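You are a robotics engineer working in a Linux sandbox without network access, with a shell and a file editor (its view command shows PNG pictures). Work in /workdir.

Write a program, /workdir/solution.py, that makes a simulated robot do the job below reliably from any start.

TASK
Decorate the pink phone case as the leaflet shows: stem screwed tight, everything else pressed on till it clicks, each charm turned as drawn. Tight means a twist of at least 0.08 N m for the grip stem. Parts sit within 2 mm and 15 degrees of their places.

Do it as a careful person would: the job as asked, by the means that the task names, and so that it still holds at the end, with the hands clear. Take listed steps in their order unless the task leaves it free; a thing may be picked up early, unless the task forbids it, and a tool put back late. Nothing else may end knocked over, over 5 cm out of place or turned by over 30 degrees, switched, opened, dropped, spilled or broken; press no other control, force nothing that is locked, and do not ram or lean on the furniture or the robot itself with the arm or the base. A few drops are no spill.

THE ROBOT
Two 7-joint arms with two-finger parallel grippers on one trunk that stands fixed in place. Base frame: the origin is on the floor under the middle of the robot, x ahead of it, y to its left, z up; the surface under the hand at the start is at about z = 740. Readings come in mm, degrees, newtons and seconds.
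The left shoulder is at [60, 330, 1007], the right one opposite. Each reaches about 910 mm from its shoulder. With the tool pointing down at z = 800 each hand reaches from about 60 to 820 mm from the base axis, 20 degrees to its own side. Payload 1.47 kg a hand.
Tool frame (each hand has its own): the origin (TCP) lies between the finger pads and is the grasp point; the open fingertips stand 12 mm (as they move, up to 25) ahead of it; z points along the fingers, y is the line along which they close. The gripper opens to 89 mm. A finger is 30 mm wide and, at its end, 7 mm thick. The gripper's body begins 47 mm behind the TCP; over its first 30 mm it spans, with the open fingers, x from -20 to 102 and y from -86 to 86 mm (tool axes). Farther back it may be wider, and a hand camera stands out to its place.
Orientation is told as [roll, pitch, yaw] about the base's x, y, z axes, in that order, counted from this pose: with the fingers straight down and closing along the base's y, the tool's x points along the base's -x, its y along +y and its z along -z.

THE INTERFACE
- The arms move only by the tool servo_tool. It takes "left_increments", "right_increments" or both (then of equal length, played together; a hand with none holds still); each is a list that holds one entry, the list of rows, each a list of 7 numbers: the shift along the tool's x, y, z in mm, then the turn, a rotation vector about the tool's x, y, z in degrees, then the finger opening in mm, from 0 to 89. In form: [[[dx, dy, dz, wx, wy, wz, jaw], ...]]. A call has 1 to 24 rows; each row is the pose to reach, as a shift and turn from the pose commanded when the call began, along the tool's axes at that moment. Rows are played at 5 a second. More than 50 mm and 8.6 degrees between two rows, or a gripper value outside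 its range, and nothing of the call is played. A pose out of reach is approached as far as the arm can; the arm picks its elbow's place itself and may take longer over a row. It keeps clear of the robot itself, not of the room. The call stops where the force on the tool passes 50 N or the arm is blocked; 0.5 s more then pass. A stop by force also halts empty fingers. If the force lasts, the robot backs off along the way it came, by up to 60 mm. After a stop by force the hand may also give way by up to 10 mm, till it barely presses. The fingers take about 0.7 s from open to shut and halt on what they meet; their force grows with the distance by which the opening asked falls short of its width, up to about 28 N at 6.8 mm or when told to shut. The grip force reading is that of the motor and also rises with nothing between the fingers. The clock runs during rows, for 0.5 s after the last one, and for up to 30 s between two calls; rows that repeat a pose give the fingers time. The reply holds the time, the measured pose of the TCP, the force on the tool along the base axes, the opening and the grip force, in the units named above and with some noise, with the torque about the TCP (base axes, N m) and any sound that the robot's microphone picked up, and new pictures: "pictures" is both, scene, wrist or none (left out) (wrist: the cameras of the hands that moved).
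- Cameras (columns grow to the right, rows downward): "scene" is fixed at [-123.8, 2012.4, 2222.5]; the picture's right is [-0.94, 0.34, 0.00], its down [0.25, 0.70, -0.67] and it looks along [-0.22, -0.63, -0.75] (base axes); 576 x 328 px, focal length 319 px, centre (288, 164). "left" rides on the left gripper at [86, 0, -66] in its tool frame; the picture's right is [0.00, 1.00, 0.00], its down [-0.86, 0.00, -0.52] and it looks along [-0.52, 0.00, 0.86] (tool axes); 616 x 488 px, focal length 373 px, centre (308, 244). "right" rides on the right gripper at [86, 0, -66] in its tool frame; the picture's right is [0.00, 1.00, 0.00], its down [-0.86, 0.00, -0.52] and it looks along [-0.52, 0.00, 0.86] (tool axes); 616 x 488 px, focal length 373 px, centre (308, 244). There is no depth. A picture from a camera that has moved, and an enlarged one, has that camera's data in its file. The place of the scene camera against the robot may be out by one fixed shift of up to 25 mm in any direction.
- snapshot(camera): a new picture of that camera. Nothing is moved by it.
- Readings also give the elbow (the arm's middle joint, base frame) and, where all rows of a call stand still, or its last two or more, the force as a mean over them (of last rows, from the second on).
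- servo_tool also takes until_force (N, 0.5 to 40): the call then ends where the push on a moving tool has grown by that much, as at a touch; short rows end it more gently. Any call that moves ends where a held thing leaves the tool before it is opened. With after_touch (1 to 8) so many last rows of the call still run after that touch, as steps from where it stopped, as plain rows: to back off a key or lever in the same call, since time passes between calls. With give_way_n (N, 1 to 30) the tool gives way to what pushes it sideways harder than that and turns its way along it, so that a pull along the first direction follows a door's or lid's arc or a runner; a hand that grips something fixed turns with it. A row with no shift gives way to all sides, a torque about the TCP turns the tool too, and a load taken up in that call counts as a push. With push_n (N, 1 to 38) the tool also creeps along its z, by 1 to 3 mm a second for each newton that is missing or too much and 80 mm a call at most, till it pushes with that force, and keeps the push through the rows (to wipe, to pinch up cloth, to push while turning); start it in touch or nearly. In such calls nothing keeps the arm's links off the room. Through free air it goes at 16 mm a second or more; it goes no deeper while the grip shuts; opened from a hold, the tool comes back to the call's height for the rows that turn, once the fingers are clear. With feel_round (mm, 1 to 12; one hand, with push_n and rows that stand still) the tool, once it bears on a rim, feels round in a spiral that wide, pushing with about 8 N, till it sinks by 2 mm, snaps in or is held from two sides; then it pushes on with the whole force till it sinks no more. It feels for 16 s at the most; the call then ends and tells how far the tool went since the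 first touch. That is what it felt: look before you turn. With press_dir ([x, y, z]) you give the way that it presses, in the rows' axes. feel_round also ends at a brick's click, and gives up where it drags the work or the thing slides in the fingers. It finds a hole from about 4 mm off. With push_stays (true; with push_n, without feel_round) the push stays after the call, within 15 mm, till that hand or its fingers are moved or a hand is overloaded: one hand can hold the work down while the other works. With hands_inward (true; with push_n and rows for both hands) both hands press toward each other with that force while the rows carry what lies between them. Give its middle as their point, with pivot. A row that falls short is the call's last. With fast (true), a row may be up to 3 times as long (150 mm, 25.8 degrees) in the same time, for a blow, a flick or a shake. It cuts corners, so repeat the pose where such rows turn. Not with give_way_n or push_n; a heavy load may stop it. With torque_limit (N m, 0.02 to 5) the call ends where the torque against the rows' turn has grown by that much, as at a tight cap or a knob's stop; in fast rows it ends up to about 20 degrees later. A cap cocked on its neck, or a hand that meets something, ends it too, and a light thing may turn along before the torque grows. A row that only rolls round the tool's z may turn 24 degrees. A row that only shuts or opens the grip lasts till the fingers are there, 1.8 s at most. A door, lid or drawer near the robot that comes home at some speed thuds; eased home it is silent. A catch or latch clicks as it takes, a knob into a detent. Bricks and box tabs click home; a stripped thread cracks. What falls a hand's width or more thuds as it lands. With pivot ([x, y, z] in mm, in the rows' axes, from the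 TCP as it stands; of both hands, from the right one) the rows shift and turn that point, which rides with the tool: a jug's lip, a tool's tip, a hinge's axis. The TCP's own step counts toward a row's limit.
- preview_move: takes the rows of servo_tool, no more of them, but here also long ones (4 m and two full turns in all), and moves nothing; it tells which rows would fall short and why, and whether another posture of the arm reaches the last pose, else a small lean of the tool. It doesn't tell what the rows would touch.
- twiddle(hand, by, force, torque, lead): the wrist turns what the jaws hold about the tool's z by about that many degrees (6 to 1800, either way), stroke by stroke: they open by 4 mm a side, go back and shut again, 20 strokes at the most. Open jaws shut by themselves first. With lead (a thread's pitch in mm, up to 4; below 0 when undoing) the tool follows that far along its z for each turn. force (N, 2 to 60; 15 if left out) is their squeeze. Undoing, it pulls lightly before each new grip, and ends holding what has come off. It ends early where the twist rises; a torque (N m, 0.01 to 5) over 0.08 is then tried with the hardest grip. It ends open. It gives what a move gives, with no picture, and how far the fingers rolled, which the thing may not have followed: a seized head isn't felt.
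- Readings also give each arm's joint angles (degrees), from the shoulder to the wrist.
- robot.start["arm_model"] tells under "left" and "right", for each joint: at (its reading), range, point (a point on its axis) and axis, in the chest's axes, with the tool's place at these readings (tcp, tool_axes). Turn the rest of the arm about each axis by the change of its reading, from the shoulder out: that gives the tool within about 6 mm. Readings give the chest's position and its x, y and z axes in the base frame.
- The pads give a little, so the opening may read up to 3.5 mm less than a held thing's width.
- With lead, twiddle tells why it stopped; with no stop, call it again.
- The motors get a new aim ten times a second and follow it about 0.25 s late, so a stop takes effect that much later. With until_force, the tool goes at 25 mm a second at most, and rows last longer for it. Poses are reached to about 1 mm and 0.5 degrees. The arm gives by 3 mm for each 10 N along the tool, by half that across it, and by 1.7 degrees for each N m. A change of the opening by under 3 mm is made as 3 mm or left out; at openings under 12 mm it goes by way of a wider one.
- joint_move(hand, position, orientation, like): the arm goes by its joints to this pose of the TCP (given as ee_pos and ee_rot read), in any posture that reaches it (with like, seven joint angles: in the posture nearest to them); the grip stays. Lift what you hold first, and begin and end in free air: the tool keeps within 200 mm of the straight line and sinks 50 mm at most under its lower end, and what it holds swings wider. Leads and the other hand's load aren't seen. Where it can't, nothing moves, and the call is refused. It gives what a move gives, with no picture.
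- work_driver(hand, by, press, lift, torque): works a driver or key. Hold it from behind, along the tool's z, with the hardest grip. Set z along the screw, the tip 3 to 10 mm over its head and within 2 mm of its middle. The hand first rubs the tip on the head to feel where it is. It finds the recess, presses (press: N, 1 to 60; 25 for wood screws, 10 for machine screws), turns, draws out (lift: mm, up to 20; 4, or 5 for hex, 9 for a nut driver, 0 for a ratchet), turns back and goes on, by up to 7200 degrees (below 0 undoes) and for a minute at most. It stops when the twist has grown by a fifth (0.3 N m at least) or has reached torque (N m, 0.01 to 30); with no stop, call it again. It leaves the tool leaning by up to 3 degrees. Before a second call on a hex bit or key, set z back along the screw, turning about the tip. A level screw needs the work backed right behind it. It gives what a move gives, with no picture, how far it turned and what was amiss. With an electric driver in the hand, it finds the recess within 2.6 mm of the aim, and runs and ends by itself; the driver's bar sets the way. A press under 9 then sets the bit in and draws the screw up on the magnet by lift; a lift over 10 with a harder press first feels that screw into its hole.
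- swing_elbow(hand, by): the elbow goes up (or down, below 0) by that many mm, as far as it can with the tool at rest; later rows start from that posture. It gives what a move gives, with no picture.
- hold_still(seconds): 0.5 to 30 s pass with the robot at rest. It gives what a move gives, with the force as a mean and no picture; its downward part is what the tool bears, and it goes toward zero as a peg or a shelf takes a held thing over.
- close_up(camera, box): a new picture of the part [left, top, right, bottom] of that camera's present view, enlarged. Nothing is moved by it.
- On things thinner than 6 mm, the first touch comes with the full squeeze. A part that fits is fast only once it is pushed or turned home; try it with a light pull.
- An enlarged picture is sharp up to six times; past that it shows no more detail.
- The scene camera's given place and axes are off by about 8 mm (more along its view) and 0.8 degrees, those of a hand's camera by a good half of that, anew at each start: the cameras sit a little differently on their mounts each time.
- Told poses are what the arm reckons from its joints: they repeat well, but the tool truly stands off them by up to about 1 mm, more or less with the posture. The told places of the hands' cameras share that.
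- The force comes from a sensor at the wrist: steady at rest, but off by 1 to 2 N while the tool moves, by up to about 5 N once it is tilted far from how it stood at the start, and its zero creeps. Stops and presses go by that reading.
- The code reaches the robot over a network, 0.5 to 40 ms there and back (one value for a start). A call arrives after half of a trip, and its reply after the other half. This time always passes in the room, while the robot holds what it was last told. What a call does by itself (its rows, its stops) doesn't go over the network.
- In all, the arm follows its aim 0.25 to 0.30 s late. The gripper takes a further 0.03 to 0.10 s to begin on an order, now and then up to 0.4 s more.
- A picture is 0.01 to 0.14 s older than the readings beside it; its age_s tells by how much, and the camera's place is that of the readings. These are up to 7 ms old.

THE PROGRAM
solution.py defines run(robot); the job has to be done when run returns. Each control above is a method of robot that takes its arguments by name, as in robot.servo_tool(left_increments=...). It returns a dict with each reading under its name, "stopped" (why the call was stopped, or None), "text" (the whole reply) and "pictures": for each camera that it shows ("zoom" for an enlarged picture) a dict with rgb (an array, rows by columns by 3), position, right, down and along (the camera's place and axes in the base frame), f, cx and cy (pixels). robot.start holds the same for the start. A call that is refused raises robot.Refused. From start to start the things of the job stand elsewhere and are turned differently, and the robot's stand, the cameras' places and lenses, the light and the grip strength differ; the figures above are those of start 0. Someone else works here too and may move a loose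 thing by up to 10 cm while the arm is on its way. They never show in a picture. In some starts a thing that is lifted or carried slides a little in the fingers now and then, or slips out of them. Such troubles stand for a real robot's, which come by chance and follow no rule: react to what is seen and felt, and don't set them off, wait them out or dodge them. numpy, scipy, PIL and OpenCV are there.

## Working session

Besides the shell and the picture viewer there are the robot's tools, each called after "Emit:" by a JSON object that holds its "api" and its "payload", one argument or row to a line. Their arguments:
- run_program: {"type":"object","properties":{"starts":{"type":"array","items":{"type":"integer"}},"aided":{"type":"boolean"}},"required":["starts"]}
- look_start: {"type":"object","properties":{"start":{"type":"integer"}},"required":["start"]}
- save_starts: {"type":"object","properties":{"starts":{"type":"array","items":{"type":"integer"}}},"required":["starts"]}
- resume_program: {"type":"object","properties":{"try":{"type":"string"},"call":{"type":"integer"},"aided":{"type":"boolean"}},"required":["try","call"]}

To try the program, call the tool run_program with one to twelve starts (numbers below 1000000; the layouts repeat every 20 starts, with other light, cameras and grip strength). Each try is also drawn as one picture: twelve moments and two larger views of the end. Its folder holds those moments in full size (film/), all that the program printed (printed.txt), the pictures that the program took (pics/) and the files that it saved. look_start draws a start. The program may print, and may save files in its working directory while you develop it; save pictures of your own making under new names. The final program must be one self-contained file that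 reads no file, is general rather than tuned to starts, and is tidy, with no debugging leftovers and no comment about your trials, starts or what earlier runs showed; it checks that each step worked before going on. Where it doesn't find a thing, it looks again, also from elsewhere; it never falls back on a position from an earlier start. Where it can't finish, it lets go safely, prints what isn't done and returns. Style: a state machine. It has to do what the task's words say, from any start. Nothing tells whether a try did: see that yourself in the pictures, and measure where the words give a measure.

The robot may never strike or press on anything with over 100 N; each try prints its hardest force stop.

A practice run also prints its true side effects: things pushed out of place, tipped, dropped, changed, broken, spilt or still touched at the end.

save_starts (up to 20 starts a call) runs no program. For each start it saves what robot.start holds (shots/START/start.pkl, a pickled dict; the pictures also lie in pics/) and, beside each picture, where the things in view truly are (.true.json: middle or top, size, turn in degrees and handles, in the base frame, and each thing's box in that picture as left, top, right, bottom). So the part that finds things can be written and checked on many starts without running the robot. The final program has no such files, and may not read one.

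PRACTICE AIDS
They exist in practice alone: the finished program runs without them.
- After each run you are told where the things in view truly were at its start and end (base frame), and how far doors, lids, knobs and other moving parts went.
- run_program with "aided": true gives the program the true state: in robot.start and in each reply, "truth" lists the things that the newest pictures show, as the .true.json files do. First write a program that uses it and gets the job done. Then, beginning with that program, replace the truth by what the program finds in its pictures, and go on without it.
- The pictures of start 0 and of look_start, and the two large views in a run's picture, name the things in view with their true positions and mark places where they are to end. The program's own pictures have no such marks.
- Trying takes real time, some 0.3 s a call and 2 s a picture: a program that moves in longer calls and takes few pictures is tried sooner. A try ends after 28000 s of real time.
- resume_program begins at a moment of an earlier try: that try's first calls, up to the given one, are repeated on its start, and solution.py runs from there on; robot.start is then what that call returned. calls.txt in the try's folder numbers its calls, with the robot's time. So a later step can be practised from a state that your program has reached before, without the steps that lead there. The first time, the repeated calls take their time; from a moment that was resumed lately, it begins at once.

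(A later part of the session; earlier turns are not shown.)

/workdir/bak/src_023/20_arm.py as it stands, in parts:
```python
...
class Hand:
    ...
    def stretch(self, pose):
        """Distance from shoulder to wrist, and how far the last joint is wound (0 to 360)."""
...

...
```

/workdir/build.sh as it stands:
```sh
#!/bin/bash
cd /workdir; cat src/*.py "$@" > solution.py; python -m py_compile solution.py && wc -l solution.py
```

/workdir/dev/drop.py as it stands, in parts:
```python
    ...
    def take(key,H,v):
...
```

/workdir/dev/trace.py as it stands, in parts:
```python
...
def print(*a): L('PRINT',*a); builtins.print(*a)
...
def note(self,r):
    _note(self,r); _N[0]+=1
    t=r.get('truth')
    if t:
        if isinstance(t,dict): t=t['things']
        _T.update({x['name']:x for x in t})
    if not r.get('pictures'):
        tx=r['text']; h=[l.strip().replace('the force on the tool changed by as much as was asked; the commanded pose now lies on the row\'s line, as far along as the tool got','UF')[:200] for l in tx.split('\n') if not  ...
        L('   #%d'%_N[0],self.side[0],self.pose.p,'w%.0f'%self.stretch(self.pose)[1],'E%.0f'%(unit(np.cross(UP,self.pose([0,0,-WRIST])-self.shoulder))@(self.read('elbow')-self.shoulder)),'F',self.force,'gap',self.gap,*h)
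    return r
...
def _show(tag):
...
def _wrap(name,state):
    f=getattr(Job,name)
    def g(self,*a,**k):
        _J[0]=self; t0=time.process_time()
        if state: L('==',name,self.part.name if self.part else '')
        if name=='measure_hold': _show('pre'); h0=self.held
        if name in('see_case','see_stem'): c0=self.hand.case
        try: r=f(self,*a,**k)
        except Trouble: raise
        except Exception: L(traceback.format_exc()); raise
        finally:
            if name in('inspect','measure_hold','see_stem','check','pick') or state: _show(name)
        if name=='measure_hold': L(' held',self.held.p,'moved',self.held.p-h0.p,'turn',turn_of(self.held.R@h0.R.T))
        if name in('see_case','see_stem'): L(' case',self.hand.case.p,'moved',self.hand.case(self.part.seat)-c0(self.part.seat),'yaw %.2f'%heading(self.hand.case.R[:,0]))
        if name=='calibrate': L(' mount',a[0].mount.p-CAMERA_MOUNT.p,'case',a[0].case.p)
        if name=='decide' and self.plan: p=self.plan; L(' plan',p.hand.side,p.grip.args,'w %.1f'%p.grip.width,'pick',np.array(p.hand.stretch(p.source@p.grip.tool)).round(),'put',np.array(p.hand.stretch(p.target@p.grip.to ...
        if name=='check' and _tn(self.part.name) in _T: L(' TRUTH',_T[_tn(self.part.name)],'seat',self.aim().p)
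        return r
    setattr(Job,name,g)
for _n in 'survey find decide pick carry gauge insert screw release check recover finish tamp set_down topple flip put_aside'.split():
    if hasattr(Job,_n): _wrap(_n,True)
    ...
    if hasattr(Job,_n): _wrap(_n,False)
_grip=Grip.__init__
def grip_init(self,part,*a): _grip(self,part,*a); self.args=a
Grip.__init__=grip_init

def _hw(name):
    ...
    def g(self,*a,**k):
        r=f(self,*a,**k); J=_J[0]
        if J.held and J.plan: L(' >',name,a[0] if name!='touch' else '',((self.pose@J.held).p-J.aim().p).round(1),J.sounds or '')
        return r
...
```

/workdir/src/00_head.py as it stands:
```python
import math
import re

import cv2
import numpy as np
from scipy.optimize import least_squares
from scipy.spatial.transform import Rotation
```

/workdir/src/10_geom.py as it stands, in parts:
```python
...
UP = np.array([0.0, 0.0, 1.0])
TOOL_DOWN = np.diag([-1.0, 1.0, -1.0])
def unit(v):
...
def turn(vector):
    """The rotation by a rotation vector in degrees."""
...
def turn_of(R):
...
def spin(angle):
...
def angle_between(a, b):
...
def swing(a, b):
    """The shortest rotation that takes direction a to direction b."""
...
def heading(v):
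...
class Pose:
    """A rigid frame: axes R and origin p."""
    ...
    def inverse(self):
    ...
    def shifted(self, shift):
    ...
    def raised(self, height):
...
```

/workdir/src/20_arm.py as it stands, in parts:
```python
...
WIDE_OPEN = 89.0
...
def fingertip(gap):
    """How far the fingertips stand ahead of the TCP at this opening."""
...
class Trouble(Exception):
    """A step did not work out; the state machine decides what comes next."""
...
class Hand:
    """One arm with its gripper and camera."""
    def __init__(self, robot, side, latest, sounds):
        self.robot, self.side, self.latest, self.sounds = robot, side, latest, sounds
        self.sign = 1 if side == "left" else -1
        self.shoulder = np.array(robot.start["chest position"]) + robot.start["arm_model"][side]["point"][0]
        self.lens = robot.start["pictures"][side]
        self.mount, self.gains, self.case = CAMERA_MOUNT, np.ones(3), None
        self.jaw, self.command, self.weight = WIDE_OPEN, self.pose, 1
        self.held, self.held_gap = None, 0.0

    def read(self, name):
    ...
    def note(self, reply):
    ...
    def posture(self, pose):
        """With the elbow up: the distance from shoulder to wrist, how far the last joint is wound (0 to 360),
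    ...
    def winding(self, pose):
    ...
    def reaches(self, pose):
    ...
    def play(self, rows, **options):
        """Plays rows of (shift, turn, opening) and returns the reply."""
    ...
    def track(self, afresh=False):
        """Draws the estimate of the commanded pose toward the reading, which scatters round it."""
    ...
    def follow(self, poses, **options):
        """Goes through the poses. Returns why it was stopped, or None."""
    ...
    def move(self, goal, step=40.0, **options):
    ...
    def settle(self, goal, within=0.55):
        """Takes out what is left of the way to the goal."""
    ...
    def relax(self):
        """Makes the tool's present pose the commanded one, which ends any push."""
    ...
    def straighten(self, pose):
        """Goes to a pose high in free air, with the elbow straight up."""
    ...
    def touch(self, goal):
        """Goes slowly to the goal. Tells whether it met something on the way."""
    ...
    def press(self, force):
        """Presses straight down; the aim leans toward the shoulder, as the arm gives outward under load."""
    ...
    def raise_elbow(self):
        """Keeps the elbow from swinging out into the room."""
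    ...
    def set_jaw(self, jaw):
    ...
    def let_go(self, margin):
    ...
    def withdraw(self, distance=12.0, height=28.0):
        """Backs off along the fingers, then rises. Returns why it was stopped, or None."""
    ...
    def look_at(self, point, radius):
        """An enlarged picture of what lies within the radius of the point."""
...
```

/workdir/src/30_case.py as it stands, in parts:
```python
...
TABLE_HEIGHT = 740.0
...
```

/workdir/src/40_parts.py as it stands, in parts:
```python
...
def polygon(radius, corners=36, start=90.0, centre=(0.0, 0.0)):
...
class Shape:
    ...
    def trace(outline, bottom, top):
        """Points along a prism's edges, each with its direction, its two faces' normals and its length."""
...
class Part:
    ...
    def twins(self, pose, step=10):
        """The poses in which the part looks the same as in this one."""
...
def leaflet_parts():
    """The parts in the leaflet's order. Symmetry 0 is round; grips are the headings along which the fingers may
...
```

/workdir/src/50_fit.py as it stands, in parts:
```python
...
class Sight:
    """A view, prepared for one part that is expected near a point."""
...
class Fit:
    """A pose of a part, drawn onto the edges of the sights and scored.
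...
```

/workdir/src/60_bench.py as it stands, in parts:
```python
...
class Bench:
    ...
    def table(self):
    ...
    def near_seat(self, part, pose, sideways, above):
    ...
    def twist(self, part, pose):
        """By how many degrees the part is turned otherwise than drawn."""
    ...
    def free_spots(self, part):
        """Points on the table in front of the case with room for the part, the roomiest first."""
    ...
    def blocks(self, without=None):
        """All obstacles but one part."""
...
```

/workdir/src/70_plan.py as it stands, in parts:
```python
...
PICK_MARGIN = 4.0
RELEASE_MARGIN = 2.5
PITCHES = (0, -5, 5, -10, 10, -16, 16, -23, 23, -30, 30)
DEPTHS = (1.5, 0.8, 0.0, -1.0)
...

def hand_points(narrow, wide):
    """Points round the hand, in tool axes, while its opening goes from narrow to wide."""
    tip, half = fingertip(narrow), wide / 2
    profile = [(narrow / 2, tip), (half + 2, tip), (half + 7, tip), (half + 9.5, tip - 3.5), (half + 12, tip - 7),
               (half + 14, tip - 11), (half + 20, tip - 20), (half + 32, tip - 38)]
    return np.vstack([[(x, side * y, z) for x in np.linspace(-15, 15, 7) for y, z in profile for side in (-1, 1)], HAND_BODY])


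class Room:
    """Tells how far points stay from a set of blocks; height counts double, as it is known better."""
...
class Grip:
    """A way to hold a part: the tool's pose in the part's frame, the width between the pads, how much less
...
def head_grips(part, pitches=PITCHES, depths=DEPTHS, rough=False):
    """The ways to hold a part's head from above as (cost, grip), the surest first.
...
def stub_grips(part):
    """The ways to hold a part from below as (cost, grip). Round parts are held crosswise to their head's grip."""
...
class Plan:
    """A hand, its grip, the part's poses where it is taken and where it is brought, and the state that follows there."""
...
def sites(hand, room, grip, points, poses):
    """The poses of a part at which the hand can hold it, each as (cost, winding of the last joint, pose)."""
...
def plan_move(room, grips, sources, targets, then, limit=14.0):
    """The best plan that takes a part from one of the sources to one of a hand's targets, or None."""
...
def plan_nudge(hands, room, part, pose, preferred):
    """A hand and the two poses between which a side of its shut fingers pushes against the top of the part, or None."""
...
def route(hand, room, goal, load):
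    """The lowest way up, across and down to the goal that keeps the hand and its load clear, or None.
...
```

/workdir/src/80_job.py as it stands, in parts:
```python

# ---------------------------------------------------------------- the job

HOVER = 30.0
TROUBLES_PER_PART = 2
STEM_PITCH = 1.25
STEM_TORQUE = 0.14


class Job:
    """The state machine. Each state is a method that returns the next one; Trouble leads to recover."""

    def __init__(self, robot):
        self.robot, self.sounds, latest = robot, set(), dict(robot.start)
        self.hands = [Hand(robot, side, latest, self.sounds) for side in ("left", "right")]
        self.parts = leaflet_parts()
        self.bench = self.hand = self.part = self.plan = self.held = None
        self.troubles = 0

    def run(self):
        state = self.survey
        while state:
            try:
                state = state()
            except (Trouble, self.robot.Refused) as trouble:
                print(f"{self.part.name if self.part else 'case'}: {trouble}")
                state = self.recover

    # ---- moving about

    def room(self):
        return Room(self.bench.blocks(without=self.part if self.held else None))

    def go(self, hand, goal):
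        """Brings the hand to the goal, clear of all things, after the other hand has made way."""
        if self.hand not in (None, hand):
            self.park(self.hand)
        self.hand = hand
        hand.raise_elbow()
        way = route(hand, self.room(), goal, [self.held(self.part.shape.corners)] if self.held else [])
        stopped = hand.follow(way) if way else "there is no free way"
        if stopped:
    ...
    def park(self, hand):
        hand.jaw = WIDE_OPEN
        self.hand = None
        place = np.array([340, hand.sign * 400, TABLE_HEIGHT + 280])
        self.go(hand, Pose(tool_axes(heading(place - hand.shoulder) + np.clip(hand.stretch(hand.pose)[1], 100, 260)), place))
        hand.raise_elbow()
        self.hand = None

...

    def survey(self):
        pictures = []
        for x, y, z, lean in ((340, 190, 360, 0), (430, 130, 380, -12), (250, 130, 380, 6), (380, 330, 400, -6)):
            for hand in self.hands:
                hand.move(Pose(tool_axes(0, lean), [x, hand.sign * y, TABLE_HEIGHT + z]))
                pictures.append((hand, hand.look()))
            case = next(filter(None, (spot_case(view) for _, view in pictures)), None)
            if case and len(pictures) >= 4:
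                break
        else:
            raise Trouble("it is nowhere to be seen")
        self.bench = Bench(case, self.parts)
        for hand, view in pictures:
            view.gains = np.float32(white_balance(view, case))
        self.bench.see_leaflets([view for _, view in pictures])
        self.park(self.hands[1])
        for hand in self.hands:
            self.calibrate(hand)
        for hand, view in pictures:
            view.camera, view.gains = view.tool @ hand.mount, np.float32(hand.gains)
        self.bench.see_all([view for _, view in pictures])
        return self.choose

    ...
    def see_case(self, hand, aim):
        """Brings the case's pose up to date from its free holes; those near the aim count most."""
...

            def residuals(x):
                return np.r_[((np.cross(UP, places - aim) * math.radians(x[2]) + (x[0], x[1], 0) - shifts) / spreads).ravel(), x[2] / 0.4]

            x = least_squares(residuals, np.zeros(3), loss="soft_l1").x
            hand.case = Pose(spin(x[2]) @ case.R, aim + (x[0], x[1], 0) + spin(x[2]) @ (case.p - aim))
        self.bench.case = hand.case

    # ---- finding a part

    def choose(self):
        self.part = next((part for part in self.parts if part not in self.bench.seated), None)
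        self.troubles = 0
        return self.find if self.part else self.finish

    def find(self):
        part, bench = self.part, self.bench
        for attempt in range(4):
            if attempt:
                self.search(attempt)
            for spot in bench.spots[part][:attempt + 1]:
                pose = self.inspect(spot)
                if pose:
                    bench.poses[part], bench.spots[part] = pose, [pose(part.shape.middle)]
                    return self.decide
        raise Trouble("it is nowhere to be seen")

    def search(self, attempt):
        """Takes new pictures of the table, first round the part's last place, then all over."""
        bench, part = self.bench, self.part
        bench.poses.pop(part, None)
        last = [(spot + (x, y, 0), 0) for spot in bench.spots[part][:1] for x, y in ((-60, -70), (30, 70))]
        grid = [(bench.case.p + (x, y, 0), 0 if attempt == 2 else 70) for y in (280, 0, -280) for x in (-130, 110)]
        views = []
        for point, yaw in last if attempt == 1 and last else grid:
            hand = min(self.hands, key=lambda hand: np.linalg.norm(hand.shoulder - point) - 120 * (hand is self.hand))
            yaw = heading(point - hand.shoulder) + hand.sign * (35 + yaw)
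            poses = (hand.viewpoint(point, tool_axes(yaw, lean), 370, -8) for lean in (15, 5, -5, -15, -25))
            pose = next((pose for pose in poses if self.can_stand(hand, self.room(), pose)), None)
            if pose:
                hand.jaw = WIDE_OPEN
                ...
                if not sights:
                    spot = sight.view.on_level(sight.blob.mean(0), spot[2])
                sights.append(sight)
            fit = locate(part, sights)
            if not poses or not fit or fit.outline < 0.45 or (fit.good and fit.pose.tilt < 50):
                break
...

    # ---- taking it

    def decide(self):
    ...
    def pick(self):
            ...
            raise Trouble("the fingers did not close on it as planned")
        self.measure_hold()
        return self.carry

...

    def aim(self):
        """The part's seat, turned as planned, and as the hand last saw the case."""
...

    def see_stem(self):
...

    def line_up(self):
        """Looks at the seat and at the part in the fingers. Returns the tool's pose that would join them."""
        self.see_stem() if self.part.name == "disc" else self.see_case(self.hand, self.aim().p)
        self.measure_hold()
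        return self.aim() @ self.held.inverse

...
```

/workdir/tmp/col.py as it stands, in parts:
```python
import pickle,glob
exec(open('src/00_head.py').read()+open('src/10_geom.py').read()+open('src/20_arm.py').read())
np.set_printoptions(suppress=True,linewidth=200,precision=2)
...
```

```bash
cd /workdir && python - <<'E'
p='src/20_arm.py'; s=open(p).read()
s=s.replace("self.held, self.held_gap = None, 0.0","self.held, self.held_gap, self.parked = None, 0.0, False")
open(p,'w').write(s)
p='src/70_plan.py'; s=open(p).read()
s=s.replace("def hand_points(","@functools.lru_cache(maxsize=256)\ndef hand_points(")
open(p,'w').write(s)
p='src/00_head.py'; s=open(p).read()
s=s.replace("import math","import functools\nimport math")
open(p,'w').write(s)
old=open('src/80_job.py').read()
def cut(a,b): return old[old.index(a):old.index(b)]
new='''

# ---------------------------------------------------------------- the job

HOVER = 30.0
HANDOVER_HEIGHT = 150.0
TRIES_PER_PART = 24
STEM_PITCH = 1.25
STEM_TORQUE = 0.14


class Job:
    """The state machine. Each state is a method that returns the next one; Trouble leads to recover."""

    def __init__(self, robot):
        self.robot, self.sounds, latest = robot, set(), dict(robot.start)
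        self.hands = [Hand(robot, side, latest, self.sounds) for side in ("left", "right")]
        self.parts = leaflet_parts()
        self.bench = self.hand = self.part = self.plan = None
        self.tries, self.firm, self.doubted = 0, False, set()

    def run(self):
        state = self.survey
        while state:
            try:
                state = state()
            except (Trouble, self.robot.Refused) as trouble:
                print(f"{self.part.name if self.part else 'case'}: {trouble}")
                state = self.recover

    @property
    def home(self):
        """Whether the part at hand has clicked or been found firm."""
        return self.firm or "snap" in self.sounds

    # ---- moving about

    def other(self, hand):
        return self.hands[hand is self.hands[0]]

    def room(self):
        return Room(self.bench.blocks(without=self.part if any(hand.held for hand in self.hands) else None))

    def can_stand(self, hand, room, pose):
        return hand.reaches(pose) and room(pose(hand_points(40, WIDE_OPEN))) > 25

    def travel(self, hand, goal):
        """Brings the hand to the goal, clear of all things on the table."""
        hand.parked = False
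        hand.raise_elbow()
        way = route(hand, self.room(), goal, [hand.held(self.part.shape.corners)] if hand.held else [])
        stopped = hand.follow(way) if way else "there is no free way"
        if stopped:
            raise Trouble(stopped)
        hand.settle(goal, 1.5)
        if np.linalg.norm(hand.pose.p - goal.p) > 6:
            raise Trouble("the hand fell short of its goal")

    def park(self, hand):
        if not hand.parked:
            place = np.array([340, hand.sign * 400, TABLE_HEIGHT + 280])
            pose = Pose(tool_axes(heading(place - hand.shoulder) + np.clip(hand.winding(hand.pose), 100, 260)), place)
            hand.jaw = WIDE_OPEN
            try:
                self.travel(hand, pose)
            finally:
                if hand.pose.p[2] > TABLE_HEIGHT + 220:
                    hand.straighten(pose)
            hand.parked = True

    def go(self, hand, goal):
        """Makes this hand the one at work and brings it to the goal, after the other has made way."""
        self.park(self.other(hand))
        self.hand = hand
        self.travel(hand, goal)

    # ---- getting to know the bench

'''
survey=cut("    def survey(self):","    # ---- finding a part")
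survey=survey.replace("hand.move(Pose(tool_axes(0, lean)","hand.straighten(Pose(tool_axes(0, lean)").replace("        self.park(self.hands[1])\n","")
new+=survey
new+='''    # ---- finding a part

    def choose(self):
        if "pop" in self.sounds:
            self.doubt_neighbours()
        self.part = next((part for part in self.parts if part not in self.bench.seated), None)
        self.tries, self.firm = 0, False
        self.sounds.clear()
        return self.find if self.part else self.finish

    def doubt_neighbours(self):
        """Something has come loose: puts the pressed-on parts near the last one back on the list."""
        bench = self.bench
        for part in bench.seated[1:]:
            if np.linalg.norm(part.seat - self.part.seat) < 55 and part not in self.doubted:
                self.doubted.add(part)
                bench.seated.remove(part)
                bench.poses[part], bench.spots[part] = bench.seat(part), [bench.seat(part)(part.shape.middle)]

    def find(self):
        part, bench = self.part, self.bench
        self.tries += 1
        if self.tries > TRIES_PER_PART:
            return self.finish
'''
f=cut("        for attempt in range(4):","    # ---- taking it").replace("hand.stretch(hand.pose)[1]","hand.winding(hand.pose)")
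new+=f
new+='''    # ---- deciding how to take it

    def decide(self):
        part, bench = self.part, self.bench
        pose = bench.poses[part]
        if bench.near_seat(part, pose, 4.5, 2.5) and bench.twist(part, pose) < 11:
            if self.home:
                return self.accept
            if part in self.doubted:
                return self.tamp
        for way in (UP, -UP):
            if angle_between(pose.R[:, 2], way) < 5:
                pose = Pose(swing(pose.R[:, 2], way) @ pose.R, pose.p)
        sources = part.twins(pose, 5)
        self.plan = (self.plan_onward(self.hands, sources, PITCHES, DEPTHS) if pose.tilt < 65
                     else self.plan_turnover(sources) if pose.tilt > 115 else None)
        if not self.plan:
            return self.nudge
        in_place = self.plan.then == self.gauge and bench.near_seat(part, pose, 4.5, part.reach + 2)
        return self.reseat if in_place and (self.home or self.tries % 4) else self.pick

    def rests(self, upside_down=False):
        """Poses in which the part may be put down on the table."""
        part = self.part
        R, level = (TOOL_DOWN, part.height) if upside_down else (np.eye(3), -part.shape.corners[:, 2].min())
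        return [Pose(spin(yaw) @ R, spot + level * UP) for spot in self.bench.free_spots(part)[:2] for yaw in range(0, 360, 30)]

    def plan_onward(self, hands, sources, pitches, depths):
        """A plan that brings an upright part to its seat, or else to a place on the table where it is easier to take."""
        part, bench = self.part, self.bench
        room, seats, rests = Room(bench.blocks(without=part)), part.twins(bench.seat(part)), self.rests()
        sure = head_grips(part, (0,) if part.name == "stem" else pitches, depths)
        return (plan_move(room, sure, sources, dict.fromkeys(hands, seats), self.gauge)
                or plan_move(room, head_grips(part, pitches, depths, rough=True), sources, dict.fromkeys(hands, rests), self.set_down))

    def plan_turnover(self, sources):
        """A plan that takes an overturned part from below and holds it out to the other hand."""
        part, bench = self.part, self.bench
        station = [max(bench.case.p[0] - 130, 410), bench.case.p[1] / 2, bench.table + HANDOVER_HEIGHT]
        offers = {hand: [Pose(swing(UP, [0, -hand.sign, 0]) @ spin(roll), station) for roll in range(0, 360, 30)]
                  for hand in self.hands}
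        return plan_move(Room(bench.blocks(without=part)), stub_grips(part), sources, offers, self.hand_over)

    def nudge(self):
        """Tips over a part that lies on its side, or shifts one that cannot be taken where it is."""
        part, bench = self.part, self.bench
        pose = bench.poses[part]
        way = -pose.R[:, 2] if 15 < pose.tilt < 165 else bench.case.p - (150, 0, 0) - pose.p
        push = plan_nudge(self.hands, Room(bench.blocks(without=part)), part, pose, heading(way) + 180 * (self.tries // 5))
        if not push:
            raise Trouble("there is no way to take it")
        hand, start, end = push
        hand.jaw = 0
        self.go(hand, start.raised(HOVER))
        if hand.move(start, 5, until_force=4):
            raise Trouble("the fingers met something on the way")
        hand.settle(start)
        hand.move(end, 2, until_force=4)
        hand.move(hand.command.shifted(0.3 * (start.p - end.p)).raised(HOVER), 5)
        bench.spots[part] = [bench.spots[part][0] + 0.6 * (end.p - start.p)]
        return self.find

    # ---- taking and carrying it

    def approach(self):
        hand, grip = self.plan.hand, self.plan.grip
        tool = self.plan.source @ grip.tool
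        hand.jaw = grip.opening
        self.go(hand, tool.shifted(-HOVER * tool.R[:, 2]))
        self.grasp(self.plan, np.eye(3))

    def grasp(self, plan, axes):
        """Looks at the part once more, goes in and closes. Its place along the last of the axes is taken as known."""
        part, hand, grip = self.part, plan.hand, plan.grip
        middle = plan.source(part.shape.middle)
        sight = Sight(hand.look_at(middle, part.shape.radius + 8), part, middle)
        fit = Fit(part, [sight], plan.source, (plan.source, axes, (0.5, 0.5, 3, 3, 3, 0.05)))
        if fit.outline < 0.5 or fit.amiss > 0.35:
            raise Trouble("it is no longer where it was")
        source = Pose(plan.source.R, fit.pose.p)
        tool = source @ grip.tool
        along = tool.R[:, 2]
        near = tool.shifted(-4 * grip.from_below * along)
        if hand.move(near, 6, until_force=6):
            raise Trouble("the fingers met something on the way")
        hand.settle(near)
        if grip.from_below and hand.touch(tool.shifted(2.5 * along)):
            source = source.shifted(along * (along @ (hand.pose.p - tool.p)))
        hand.set_jaw(0)
        if not -grip.give < hand.gap - grip.width < 2:
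            raise Trouble("the fingers did not close on it as planned")
        hand.held, hand.held_gap = hand.pose.inverse @ source, hand.gap

    def pick(self):
        self.approach()
        return self.carry

    def carry(self):
        hand, plan = self.hand, self.plan
        self.bench.poses.pop(self.part, None)
        stopped = hand.move(hand.command.raised(12), 4, until_force=6)
        if stopped:
            raise Trouble(stopped)
        self.firm = False
        self.sounds.discard("snap")
        self.go(hand, (plan.target @ plan.grip.tool).raised(HOVER + self.part.shape.radius / 2))
        return plan.then

    def hand_over(self):
        """The other hand takes the part by its head, which leaves it upright in the fingers."""
        giver, taker = self.hand, self.other(self.hand)
        plan = self.plan_onward([taker], self.part.twins(giver.pose @ giver.held, 180), (0,), DEPTHS[1:])
        if not plan:
            raise Trouble("the other hand cannot take it")
        tool = plan.source @ plan.grip.tool
        taker.jaw, leaving = plan.grip.opening, taker
        try:
            self.travel(taker, tool.shifted(-3 * HOVER * tool.R[:, 2]))
            taker.move(tool.shifted(-HOVER * tool.R[:, 2]), 15)
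            self.grasp(plan, plan.source.R)
            self.hand, self.plan, leaving = taker, plan, giver
        finally:
            leaving.let_go(6)
            leaving.withdraw(80, 0)
        self.park(giver)
        return self.carry

    def put_aside(self):
        hand, grip = self.hand, self.plan.grip
        places = sites(hand, self.room(), grip, grip.placing, self.rests(grip.from_below))
        if not places:
            raise Trouble("there is no place to put it down")
        self.plan = Plan(hand, grip, None, min(places, key=lambda place: place[0])[2], self.set_down)
        return self.carry

    def set_down(self):
        hand = self.hand
        self.lower(self.plan.target @ hand.held.inverse)
        self.bench.spots[self.part] = [(hand.pose @ hand.held)(self.part.shape.middle)]
        hand.let_go(RELEASE_MARGIN)
        hand.withdraw()
        return self.find

    # ---- fitting it

'''
new+=cut("    def aim(self):","    def line_up(self):")
new+='''    def see_hold(self):
        """Finds how the part sits in the fingers; it can slide along them, and turn about their closing line."""
        part, hand = self.part, self.hand
        expected = hand.pose @ hand.held
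        sight = Sight(hand.look_at(expected(part.shape.middle), part.shape.radius + 8), part, expected.p)
        axes = spin(heading(hand.pose.R[:, 1]) - 90)
        prior = expected, axes, (1.5, 5, 2, 5, 1, 0.05)
        fit = max((Fit(part, [sight], expected.shifted(shift * axes[:, 0]), prior) for shift in (0, -2.5, 2.5, -5, 5)),
                  key=lambda fit: fit.score)
        if fit.outline < 0.4:
            raise Trouble("it is not in the fingers as it should be")
        pitch = turn_of(fit.pose.R @ expected.R.T) @ axes[:, 1]
        hand.held = hand.pose.inverse @ Pose(turn(pitch * (abs(pitch) > 6) * axes[:, 1]) @ expected.R, fit.pose.p)

    def line_up(self):
        """Looks at the seat and at the part in the fingers. Returns the tool's pose that would join them."""
        hand = self.hand
        if self.part.name == "disc":
            self.see_stem()
        else:
            self.see_case(hand, self.aim().p)
        self.see_hold()
        tool = self.aim() @ hand.held.inverse
        if self.room()(tool.raised(2)(hand_points(hand.gap, hand.gap + 3))) < 0:
            raise Trouble("it has slid too far in the fingers")
        return tool

    def lower(self, tool):
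        """Lowers the held part toward this pose of the tool till it touches."""
        hand = self.hand
        stopped = hand.move(tool.raised(7), 8, until_force=6)
        if not stopped:
            hand.settle(tool.raised(7))
            hand.touch(tool.raised(-8))
        if not hand.holding:
            raise Trouble("it slipped out of the fingers")

    def height(self):
        """How far the held part is above its seat."""
        return (self.hand.pose @ self.hand.held).p[2] - self.aim().p[2]

    def gauge(self):
        """Touches down beside the seat, which tells how low the part hangs in the fingers."""
        hand, part = self.hand, self.part
        beside = 5.5 * math.copysign(1, part.seat[0]) * hand.case.R[:, 0] + part.reach * UP
        self.lower(self.line_up().shifted(beside))
        hand.held = hand.pose.inverse @ (hand.pose @ hand.held).raised(part.reach - self.height())
        hand.move(hand.command.raised(10), 5)
        hand.move((self.aim() @ hand.held.inverse).raised(HOVER))
        return self.insert

    def insert(self):
        self.lower(self.line_up())
        return self.screw if self.part.name == "stem" else self.press_home

    def reseat(self):
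        """Takes hold of a part that already sits in its seat, and turns it as drawn."""
        self.approach()
        hand = self.hand
        hand.move(Pose(self.aim().R, (hand.pose @ hand.held).p) @ hand.held.inverse, 2, until_force=8)
        return self.screw if self.part.name == "stem" else self.release if self.home else self.press_home

    def press_home(self):
        hand, entered = self.hand, self.part.reach - 1.6
        hand.press(6)
        if self.height() > entered:
            hand.push(10, feel_round=3)
        if self.height() > entered and not self.home:
            raise Trouble("it does not go into its seat")
        for force in (17, 25):
            if not self.home:
                hand.press(force)
        return self.release

    def screw(self):
        hand = self.hand
        axis = hand.held.p
        for _ in range(2):
            hand.push(5, range(8, 97, 8), pivot=axis.tolist(), torque_limit=STEM_TORQUE)
        centre = hand.pose(axis)
        self.bench.spots[self.part] = [centre + self.part.shape.middle]
        hand.let_go(PICK_MARGIN)
        hand.settle(Pose(hand.command.R, [*centre[:2], hand.pose.p[2]]))
        for _ in range(4):
            reply = hand.note(self.robot.twiddle(hand=hand.side, by=360, force=20, torque=STEM_TORQUE, lead=STEM_PITCH))
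            hand.relax()
            if "torque asked for" in reply["text"]:
                self.firm = True
                return self.release
        raise Trouble("it does not get tight")

    def release(self):
        self.hand.let_go(RELEASE_MARGIN)
        self.hand.withdraw()
        return self.check

    def check(self):
        part, hand, bench = self.part, self.hand, self.bench
        hand.set_jaw(WIDE_OPEN)
        self.see_case(hand, bench.seat(part).p)
        seat = bench.seat(part)
        bench.poses[part], bench.spots[part] = seat, [seat(part.shape.middle)]
        sight = Sight(hand.look_at(seat.p, part.shape.radius + 10), part, seat.p)
        prior = seat, np.eye(3), (1, 1, 10, 3, 3, 0.05)
        fit = max((Fit(part, [sight], seat.shifted((x, y, 0)), prior) for x, y in [(0, 0), *polygon(2.5, 4)]), key=lambda fit: fit.score)
        if fit.outline < 0.5 or not bench.near_seat(part, fit.pose, 4, 1) or bench.twist(part, fit.pose) > 10:
            raise Trouble("it does not look as drawn")
        return self.accept if self.home else self.tamp

    def tamp(self):
        """Presses the part home with the shut fingertips."""
        part, bench = self.part, self.bench
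        top, room = bench.seat(part).p + part.height * UP, Room(bench.blocks(without=part))
        choices = []
        for hand in self.hands:
            for lean in (0, -8, 8, -16, 16):
                for R in (tool_axes(yaw, lean) for yaw in range(0, 360, 15)):
                    pose = Pose(R, top - fingertip(0) * R[:, 2])
                    if hand.reaches(pose.raised(HOVER)):
                        detour = 2 * (hand is not self.hand) + 0.01 * angle_between(R[:, 0], hand.pose.R[:, 0])
                        choices.append((0.3 * abs(lean) + detour - min(room(pose(hand_points(0, 0))), 6), hand, pose))
        _, hand, pose = min(choices, key=lambda choice: choice[0])
        hand.jaw = 0
        self.go(hand, pose.raised(HOVER))
        hand.move(pose.raised(6), 8, until_force=6)
        hand.settle(pose.raised(6))
        hand.touch(pose.raised(-4))
        hand.press(32)
        hand.withdraw()
        self.firm = part in self.doubted
        if not self.home:
            raise Trouble("it would not click home")
        return self.check

    def accept(self):
        self.bench.seated.append(self.part)
        return self.choose

    # ---- endings

    def recover(self):
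        """Frees the hand. With the part still in the fingers, tries again or puts it aside; else looks afresh."""
        self.tries += 1
        hand = self.hand
        if self.tries > TRIES_PER_PART + 4:
            return self.finish
        if hand and not hand.parked:
            hand.relax()
            if hand.holding and not hand.withdraw(4, 20):
                self.plan.retries += 1
                return self.carry if self.plan.retries < 3 else self.put_aside
            if hand.held:
                self.bench.spots[self.part] = [np.array([*hand.pose.p[:2], self.bench.table + 15])]
            hand.let_go(RELEASE_MARGIN)
            hand.withdraw()
        return self.find if self.part else self.survey

    def finish(self):
        for hand in self.hands if self.bench else ():
            try:
                if hand.holding:
                    hand.move(hand.command.raised(-250), 8, until_force=3)
                    hand.let_go(RELEASE_MARGIN)
                    hand.withdraw()
                self.park(hand)
            except (Trouble, self.robot.Refused) as trouble:
                print(f"parking: {trouble}")
        left = [part.name for part in self.parts if not self.bench or part not in self.bench.seated]
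        print("Not done: " + ", ".join(left) if left else "The case is decorated.")
        return None


def run(robot):
    Job(robot).run()
'''
open('src/80_job.py','w').write(new)

t=open('dev/trace.py').read()
t=t.replace("self.stretch(self.pose)[1]","self.winding(self.pose)").replace("p.hand.stretch(","p.hand.posture(").replace("measure_hold","see_hold").replace("self.held","self.hand.held").replace("J.held and J.plan","self.held and J.plan and J.plan.then==J.gauge").replace("J.held","self.held")
t=t.replace("_show('pre'); ","").replace("'check','pick')","'check','grasp')").replace("'inspect see_hold see_case see_stem calibrate'","'inspect see_hold see_case see_stem calibrate grasp'")
t=t.replace("tamp set_down topple flip put_aside","tamp set_down nudge hand_over put_aside reseat")
t=t.replace("p.grip.args,","'('+p.then.__name__[:4]+',%.0f,%.0f,%.0f)'%(heading(p.grip.tool.R[:,1]),angle_between(p.grip.tool.R[:,2],-UP),(p.grip.tool.inverse(self.part.shape.middle))[0]),")
t=t.replace("    setattr(Job,name,g)","    g.__name__=name; setattr(Job,name,g)")
t=t.replace("""_grip=Grip.__init__
def grip_init(self,part,*a): _grip(self,part,*a); self.args=a
Grip.__init__=grip_init
""","").replace("self.aim().p)\n        return r","self.bench.seat(self.part).p)\n        return r")
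open('dev/trace.py','w').write(t)
E
cat > dev/scramble.py <<'E'

# ---- dev: drop every part once on its way, to practise the recovery
_carry=Job.carry; _dropped=set(); _RNG=[None]
def carry(self):
    hand=self.hand
    if _RNG[0] is None: _RNG[0]=np.random.default_rng(int(abs(self.robot.start['pictures']['left']['rgb'].astype(int).sum()))%100000+SEED)
    rng=_RNG[0]
    if self.part in _dropped or self.plan.then!=self.gauge or self.part.name in SKIP: return _carry(self)
    _dropped.add(self.part); self.bench.poses.pop(self.part,None)
    hand.move(hand.command.raised(12),4)
    goal=(self.plan.target@self.plan.grip.tool).raised(HOVER+5); s=rng.uniform(0.05,0.95); a=hand.command
    way=unit((goal.p-a.p)*[1,1,0]); speed=rng.uniform(*SPEED)
    p=a.p+s*(goal.p-a.p)-way*speed*0.6; p[2]=max(a.p[2]+8,818)+rng.uniform(0,15)
    if abs(p[0]-self.bench.case.p[0])<190 and abs(p[1]-self.bench.case.p[1])<150: p[2]+=10
    R=turn(rng.normal(0,TILT,3)*[1,1,0])@a.R
    if not hand.reaches(Pose(R,p)): R=a.R
    self.go(hand,Pose(R,p))
    d=hand.command.R.T@way*speed*0.2; hand.jaw=hand.gap+16
    hand.play([(d*k,(0,0,0),0 if k<3 else hand.jaw) for k in range(1,7)]); hand.track(afresh=True); hand.held_gap=999
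    raise Trouble('DROPPED v%.0f'%speed)
Job.carry=carry
E
cat > tmp/opt.py <<'E'
SEED=0; SKIP=(); SPEED=(60,200); TILT=8
E
./build.sh dev/trace.py dev/scramble.py tmp/opt.py; sed -n '/^def _wrap/,/^for _n in .inspect/p' dev/trace.py
```

```text
1718 solution.py
def _wrap(name,state):
    f=getattr(Job,name)
    def g(self,*a,**k):
        _J[0]=self; t0=time.process_time()
        if state: L('==',name,self.part.name if self.part else '')
        if name=='see_hold': h0=self.hand.held
        if name in('see_case','see_stem'): c0=self.hand.case
        try: r=f(self,*a,**k)
        except Trouble: raise
        except Exception: L(traceback.format_exc()); raise
        finally:
            if name in('inspect','see_hold','see_stem','check','grasp') or state: _show(name)
        if name=='see_hold': L(' held',self.hand.held.p,'moved',self.hand.held.p-h0.p,'turn',turn_of(self.hand.held.R@h0.R.T))
        if name in('see_case','see_stem'): L(' case',self.hand.case.p,'moved',self.hand.case(self.part.seat)-c0(self.part.seat),'yaw %.2f'%heading(self.hand.case.R[:,0]))
        if name=='calibrate': L(' mount',a[0].mount.p-CAMERA_MOUNT.p,'case',a[0].case.p)
        if name=='decide' and self.plan: p=self.plan; L(' plan',p.hand.side,'('+p.then.__name__[:4]+',%.0f,%.0f,%.0f)'%(heading(p.grip.tool.R[:,1]),angle_between(p.grip.tool.R[:,2],-UP),(p.grip.tool.inverse(self.part.shape.middle))[0]),'w %.1f'%p.grip.width,'pick',np.array(p.hand.posture(p.source@p.grip.tool)).round(),'put',np.array(p.hand.posture(p.target@p.grip.tool)).round(),'cpu %.1f'%(time.process_time()-t0))
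        if name=='check' and _tn(self.part.name) in _T: L(' TRUTH',_T[_tn(self.part.name)],'seat',self.bench.seat(self.part).p)
        return r
    g.__name__=name; setattr(Job,name,g)
for _n in 'survey find decide pick carry gauge insert screw release check recover finish tamp set_down nudge hand_over put_aside reseat'.split():
    if hasattr(Job,_n): _wrap(_n,True)
for _n in 'inspect see_hold see_case see_stem calibrate grasp'.split():
```

Emit:
{"api": "run_program", "payload": {
  "starts": [4,7],
  "aided": true
}}

```text
start 4: the program ran to its end; ended at 1483 s after 882 calls; force stops 0; side effects: none; picture: runs/026_start4/film.png
truly, at the start (base frame, mm): star charm middle [639.0, 265.0, 758.0], turned -80.0 degrees; round charm middle [698.0, 270.0, 754.0], turned -90.0 degrees; triangle charm middle [675.0, -81.0, 754.0], turned -115.0 degrees; square charm middle [598.0, 270.0, 754.0], turned -60.0 degrees; heart charm middle [623.0, -80.0, 754.0], turned -50.0 degrees; diamond charm middle [698.0, -30.0, 754.0], turned -120.0 degrees; hexagon charm middle [673.0, 320.0, 754.0], turned -75.0 degrees; camera guard middle [594.0, 410.0, 744.0], turned -2.0 degrees; grip stem middle [598.0, -30.0, 759.0], turned -90.0 degrees; grip disc middle [475.0, -169.0, 745.0], turned 162.0 degrees; oval charm middle [623.0, 320.0, 754.0], turned -65.0 degrees; charm case middle [638.0, 120.0, 762.0], turned -90.0 degrees; pentagon charm middle [649.0, -30.0, 754.0], turned -65.0 degrees; small purple plug middle [657.0, 591.0, 744.0], turned -90.0 degrees; purple lead middle [538.0, 615.0, 742.0]; leaflet middle [875.0, 148.0, 873.0], turned -98.0 degrees
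truly, at the end (base frame, mm): star charm middle [704.0, 99.0, 771.0], turned -90.0 degrees; round charm middle [671.0, 99.0, 771.0], turned -127.0 degrees; triangle charm middle [603.0, 143.0, 771.0], turned 150.0 degrees; square charm middle [604.0, 96.0, 771.0], turned -179.0 degrees; heart charm middle [586.0, 121.0, 771.0], turned -90.0 degrees; diamond charm middle [568.0, 146.0, 771.0], turned -89.0 degrees; hexagon charm middle [568.0, 96.0, 771.0], turned -90.0 degrees; camera guard middle [684.0, 139.0, 770.0], turned -90.0 degrees; grip stem middle [633.0, 120.0, 776.0], turned 108.0 degrees; grip disc middle [633.0, 120.0, 787.0], turned -166.0 degrees; oval charm middle [623.0, 321.0, 754.0], turned -70.0 degrees
stem: DROPPED v97
guard: DROPPED v81
round: DROPPED v64
star: DROPPED v177
heart: DROPPED v148
square: DROPPED v147
triangle: DROPPED v147
triangle: it is no longer where it was
hexagon: DROPPED v128
diamond: DROPPED v140
disc: DROPPED v194
The case is decorated.

start 7: the program ran to its end; ended at 1688 s after 1021 calls; force stops 0; side effects: none; picture: runs/026_start7/film.png
truly, at the start (base frame, mm): star charm middle [505.0, 232.0, 758.0], turned 107.0 degrees; round charm middle [548.0, 220.0, 754.0], turned -90.0 degrees; triangle charm middle [509.0, -125.0, 758.0], turned 12.0 degrees; square charm middle [448.0, 220.0, 754.0], turned -60.0 degrees; heart charm middle [473.0, -130.0, 754.0], turned -50.0 degrees; diamond charm middle [548.0, -80.0, 754.0], turned -120.0 degrees; hexagon charm middle [523.0, 270.0, 754.0], turned -75.0 degrees; camera guard middle [338.0, 57.0, 744.0], turned -76.0 degrees; grip stem middle [448.0, -80.0, 759.0], turned -90.0 degrees; grip disc middle [341.0, -66.0, 745.0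], turned -142.0 degrees; oval charm middle [473.0, 270.0, 754.0], turned -65.0 degrees; pentagon charm middle [499.0, -80.0, 754.0], turned -65.0 degrees; charm case middle [488.0, 70.0, 762.0], turned -90.0 degrees; leaflet middle [720.0, 151.0, 873.0], turned -95.0 degrees
truly, at the end (base frame, mm): star charm middle [554.0, 50.0, 771.0], turned -19.0 degrees; round charm middle [521.0, 49.0, 771.0], turned -132.0 degrees; triangle charm middle [458.0, 1.0, 744.0], turned 146.0 degrees; square charm middle [454.0, 45.0, 771.0], turned -1.0 degrees; heart charm middle [436.0, 70.0, 771.0], turned -90.0 degrees; diamond charm middle [548.0, -80.0, 754.0], turned -120.0 degrees; hexagon charm middle [523.0, 270.0, 754.0], turned -75.0 degrees; camera guard middle [534.0, 89.0, 770.0], turned -90.0 degrees; grip stem middle [483.0, 70.0, 776.0], turned -136.0 degrees; grip disc middle [341.0, -66.0, 745.0], turned -142.0 degrees; oval charm middle [473.0, 270.0, 754.0], turned -65.0 degrees; purple lead middle [388.0, 565.0, 742.0]; pocket power bank middle [623.0, 595.0, 771.0], turned -90.0 degrees; charm case middle [487.0, 70.0, 762.0], turned -90.0 degrees; pentagon charm middle [499.0, -80.0, 754.0], turned -65.0 degrees
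stem: DROPPED v165
stem: stopped in row 16 (right hand): the held thing left the tool; the commanded pose is now the measured one
stem: stopped in row 4 (left hand): the held thing left the tool; the commanded pose is now the measured one
guard: DROPPED v175
round: DROPPED v132
star: DROPPED v76
heart: DROPPED v160
square: DROPPED v170
triangle: DROPPED v83
triangle: there is no way to take it
triangle: there is no way to take it
triangle: there is no way to take it
triangle: there is no way to take it
triangle: there is no way to take it
triangle: there is no way to take it
Not done: triangle, hexagon, diamond, disc
```

```bash
cd /workdir; python dev/sum.py 026 | cut -c1-250
```

```text
##### 026_start4

48.2 stem: T2 l(gaug,0,0,0) !!DROPPED v97 RECOVER
83.6 stem: T2 l(gaug,0,0,0) =>z776 y108 T0
220.1 guard: T0 l(gaug,0,0,0) !!DROPPED v81 RECOVER
245.3 guard: T1 l(gaug,0,0,0) =>z770 y-89 T0
287.9 round: T0 l(gaug,0,0,0) !!DROPPED v64 RECOVER
315.2 round: T0 l(gaug,0,0,0) =>z771 y-127 T0
372.9 star: T0 l(gaug,-90,0,0) !!DROPPED v177 RECOVER
394.9 star: T89 NUDGE
426.0 star: T90 NUDGE
445.0 star: T89 NUDGE
466.4 star: T90 NUDGE
487.6 star: T90 NUDGE
508.2 star: T89 NUDGE
528.5 star: T89 NUDGE
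551.1 star: T89 NUDGE
571.2 star: T51 NUDGE
607.6 star: T0 l(gaug,90,0,-0) =>z771 y-90 T0
651.2 heart: T0 l(gaug,-90,0,-0) !!DROPPED v148 RECOVER
691.0 heart: T30 r(set_,48,16,13) SET_DOWN
744.3 heart: T1 l(gaug,-90,0,-0) =>z771 y-91 T0
791.4 square: T0 l(gaug,0,0,-7) !!DROPPED v147 RECOVER
816.0 square: T32 l(gaug,0,0,-10) =>z771 y-179 T0
865.9 triangle: T0 r(gaug,-90,5,-3) !!DROPPED v147 RECOVER
895.4 triangle: T179 l(hand,105,180,1) HAND_OVER SET_DOWN
980.7 triangle: T2 l(gaug,-90,0,7) !!it is no longer where it was RECOVER
1002.7 triangle: T89 NUDGE
1040.4 triangle: T90 NUDGE
1061.1 triangle: T179 r(hand,0,180,-3) HAND_OVER =>z771 y150 T0
1138.1 hexagon: T1 l(gaug,90,0,-0) !!DROPPED v128 RECOVER
1162.8 hexagon: T179 l(hand,15,180,0) HAND_OVER =>z771 y-90 T0
1260.8 diamond: T1 r(gaug,-36,0,0) !!DROPPED v140 RECOVER
1287.7 diamond: T1 l(gaug,36,0,3) =>z771 y-89 T0
1362.9 disc: T0 l(gaug,0,0,0) !!DROPPED v194 RECOVER
1402.5 disc: T0 l(gaug,0,0,0) =>z787 y-166 T0 FINISH !!The case is decorated.
##### 026_start7

42.7 stem: T2 l(gaug,0,0,0) !!DROPPED v165 RECOVER
76.7 stem: T125 r(hand,90,180,0) !!stopped in row 16 (right hand): the held thing left the tool; the commanded pose is now the measured one RECOVER
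122.4 stem: T125 l(hand,90,180,-4) !!stopped in row 4 (left hand): the held thing left the tool; the commanded pose is now the measured one RECOVER
163.9 stem: T2 l(gaug,0,0,0) =>z776 y-135 T0
315.1 guard: T0 l(gaug,0,0,0) !!DROPPED v175 RECOVER
338.6 guard: T0 l(gaug,0,0,0) =>z770 y-90 T0
403.7 round: T0 l(gaug,0,0,0) !!DROPPED v132 RECOVER
423.7 round: T179 l(hand,90,180,-4) HAND_OVER =>z771 y-131 T0
518.5 star: T1 l(gaug,-90,0,0) !!DROPPED v76 RECOVER
547.9 star: T111 T179 l(hand,45,180,-1) HAND_OVER =>z771 y-19 T0
644.5 heart: T0 r(gaug,90,0,-10) !!DROPPED v160 RECOVER
667.0 heart: T89 NUDGE
727.0 heart: T90 NUDGE
748.5 heart: T90 NUDGE
767.4 heart: T90 NUDGE
786.9 heart: T90 NUDGE
805.5 heart: T88 NUDGE
837.8 heart: T89 NUDGE
870.5 heart: T88 NUDGE
903.7 heart: T89 NUDGE
936.9 heart: T89 NUDGE
970.2 heart: T90 NUDGE
1006.4 heart: T30 r(set_,48,23,2) SET_DOWN
1044.6 heart: T0 l(gaug,-90,0,-0) =>z771 y-90 T0
1088.2 square: T0 l(gaug,0,0,-7) !!DROPPED v170 RECOVER
1109.2 square: T34 l(gaug,0,5,-10) =>z771 y-1 T0
1161.7 triangle: T1 r(gaug,90,0,-7) !!DROPPED v83 RECOVER
1190.1 triangle: T90 NUDGE
1246.0 triangle: T90 NUDGE
1282.2 triangle: T90 NUDGE
1315.9 triangle: T90 NUDGE
1349.5 triangle: T90 NUDGE
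1382.8 triangle: T90 NUDGE
1415.0 triangle: T90 NUDGE
1444.2 triangle: T90 NUDGE
1478.4 triangle: T89 NUDGE
1513.9 triangle: T90 NUDGE
1548.9 triangle: T90 NUDGE !!there is no way to take it RECOVER
1576.3 triangle: T90 NUDGE !!there is no way to take it RECOVER
1596.9 triangle: T90 NUDGE !!there is no way to take it RECOVER
1615.8 triangle: T90 NUDGE !!there is no way to take it RECOVER
1635.5 triangle: T90 NUDGE !!there is no way to take it RECOVER
1655.3 triangle: T90 NUDGE !!there is no way to take it RECOVER
1683.6 triangle: FINISH !!triangle, hexagon, diamond, disc
```

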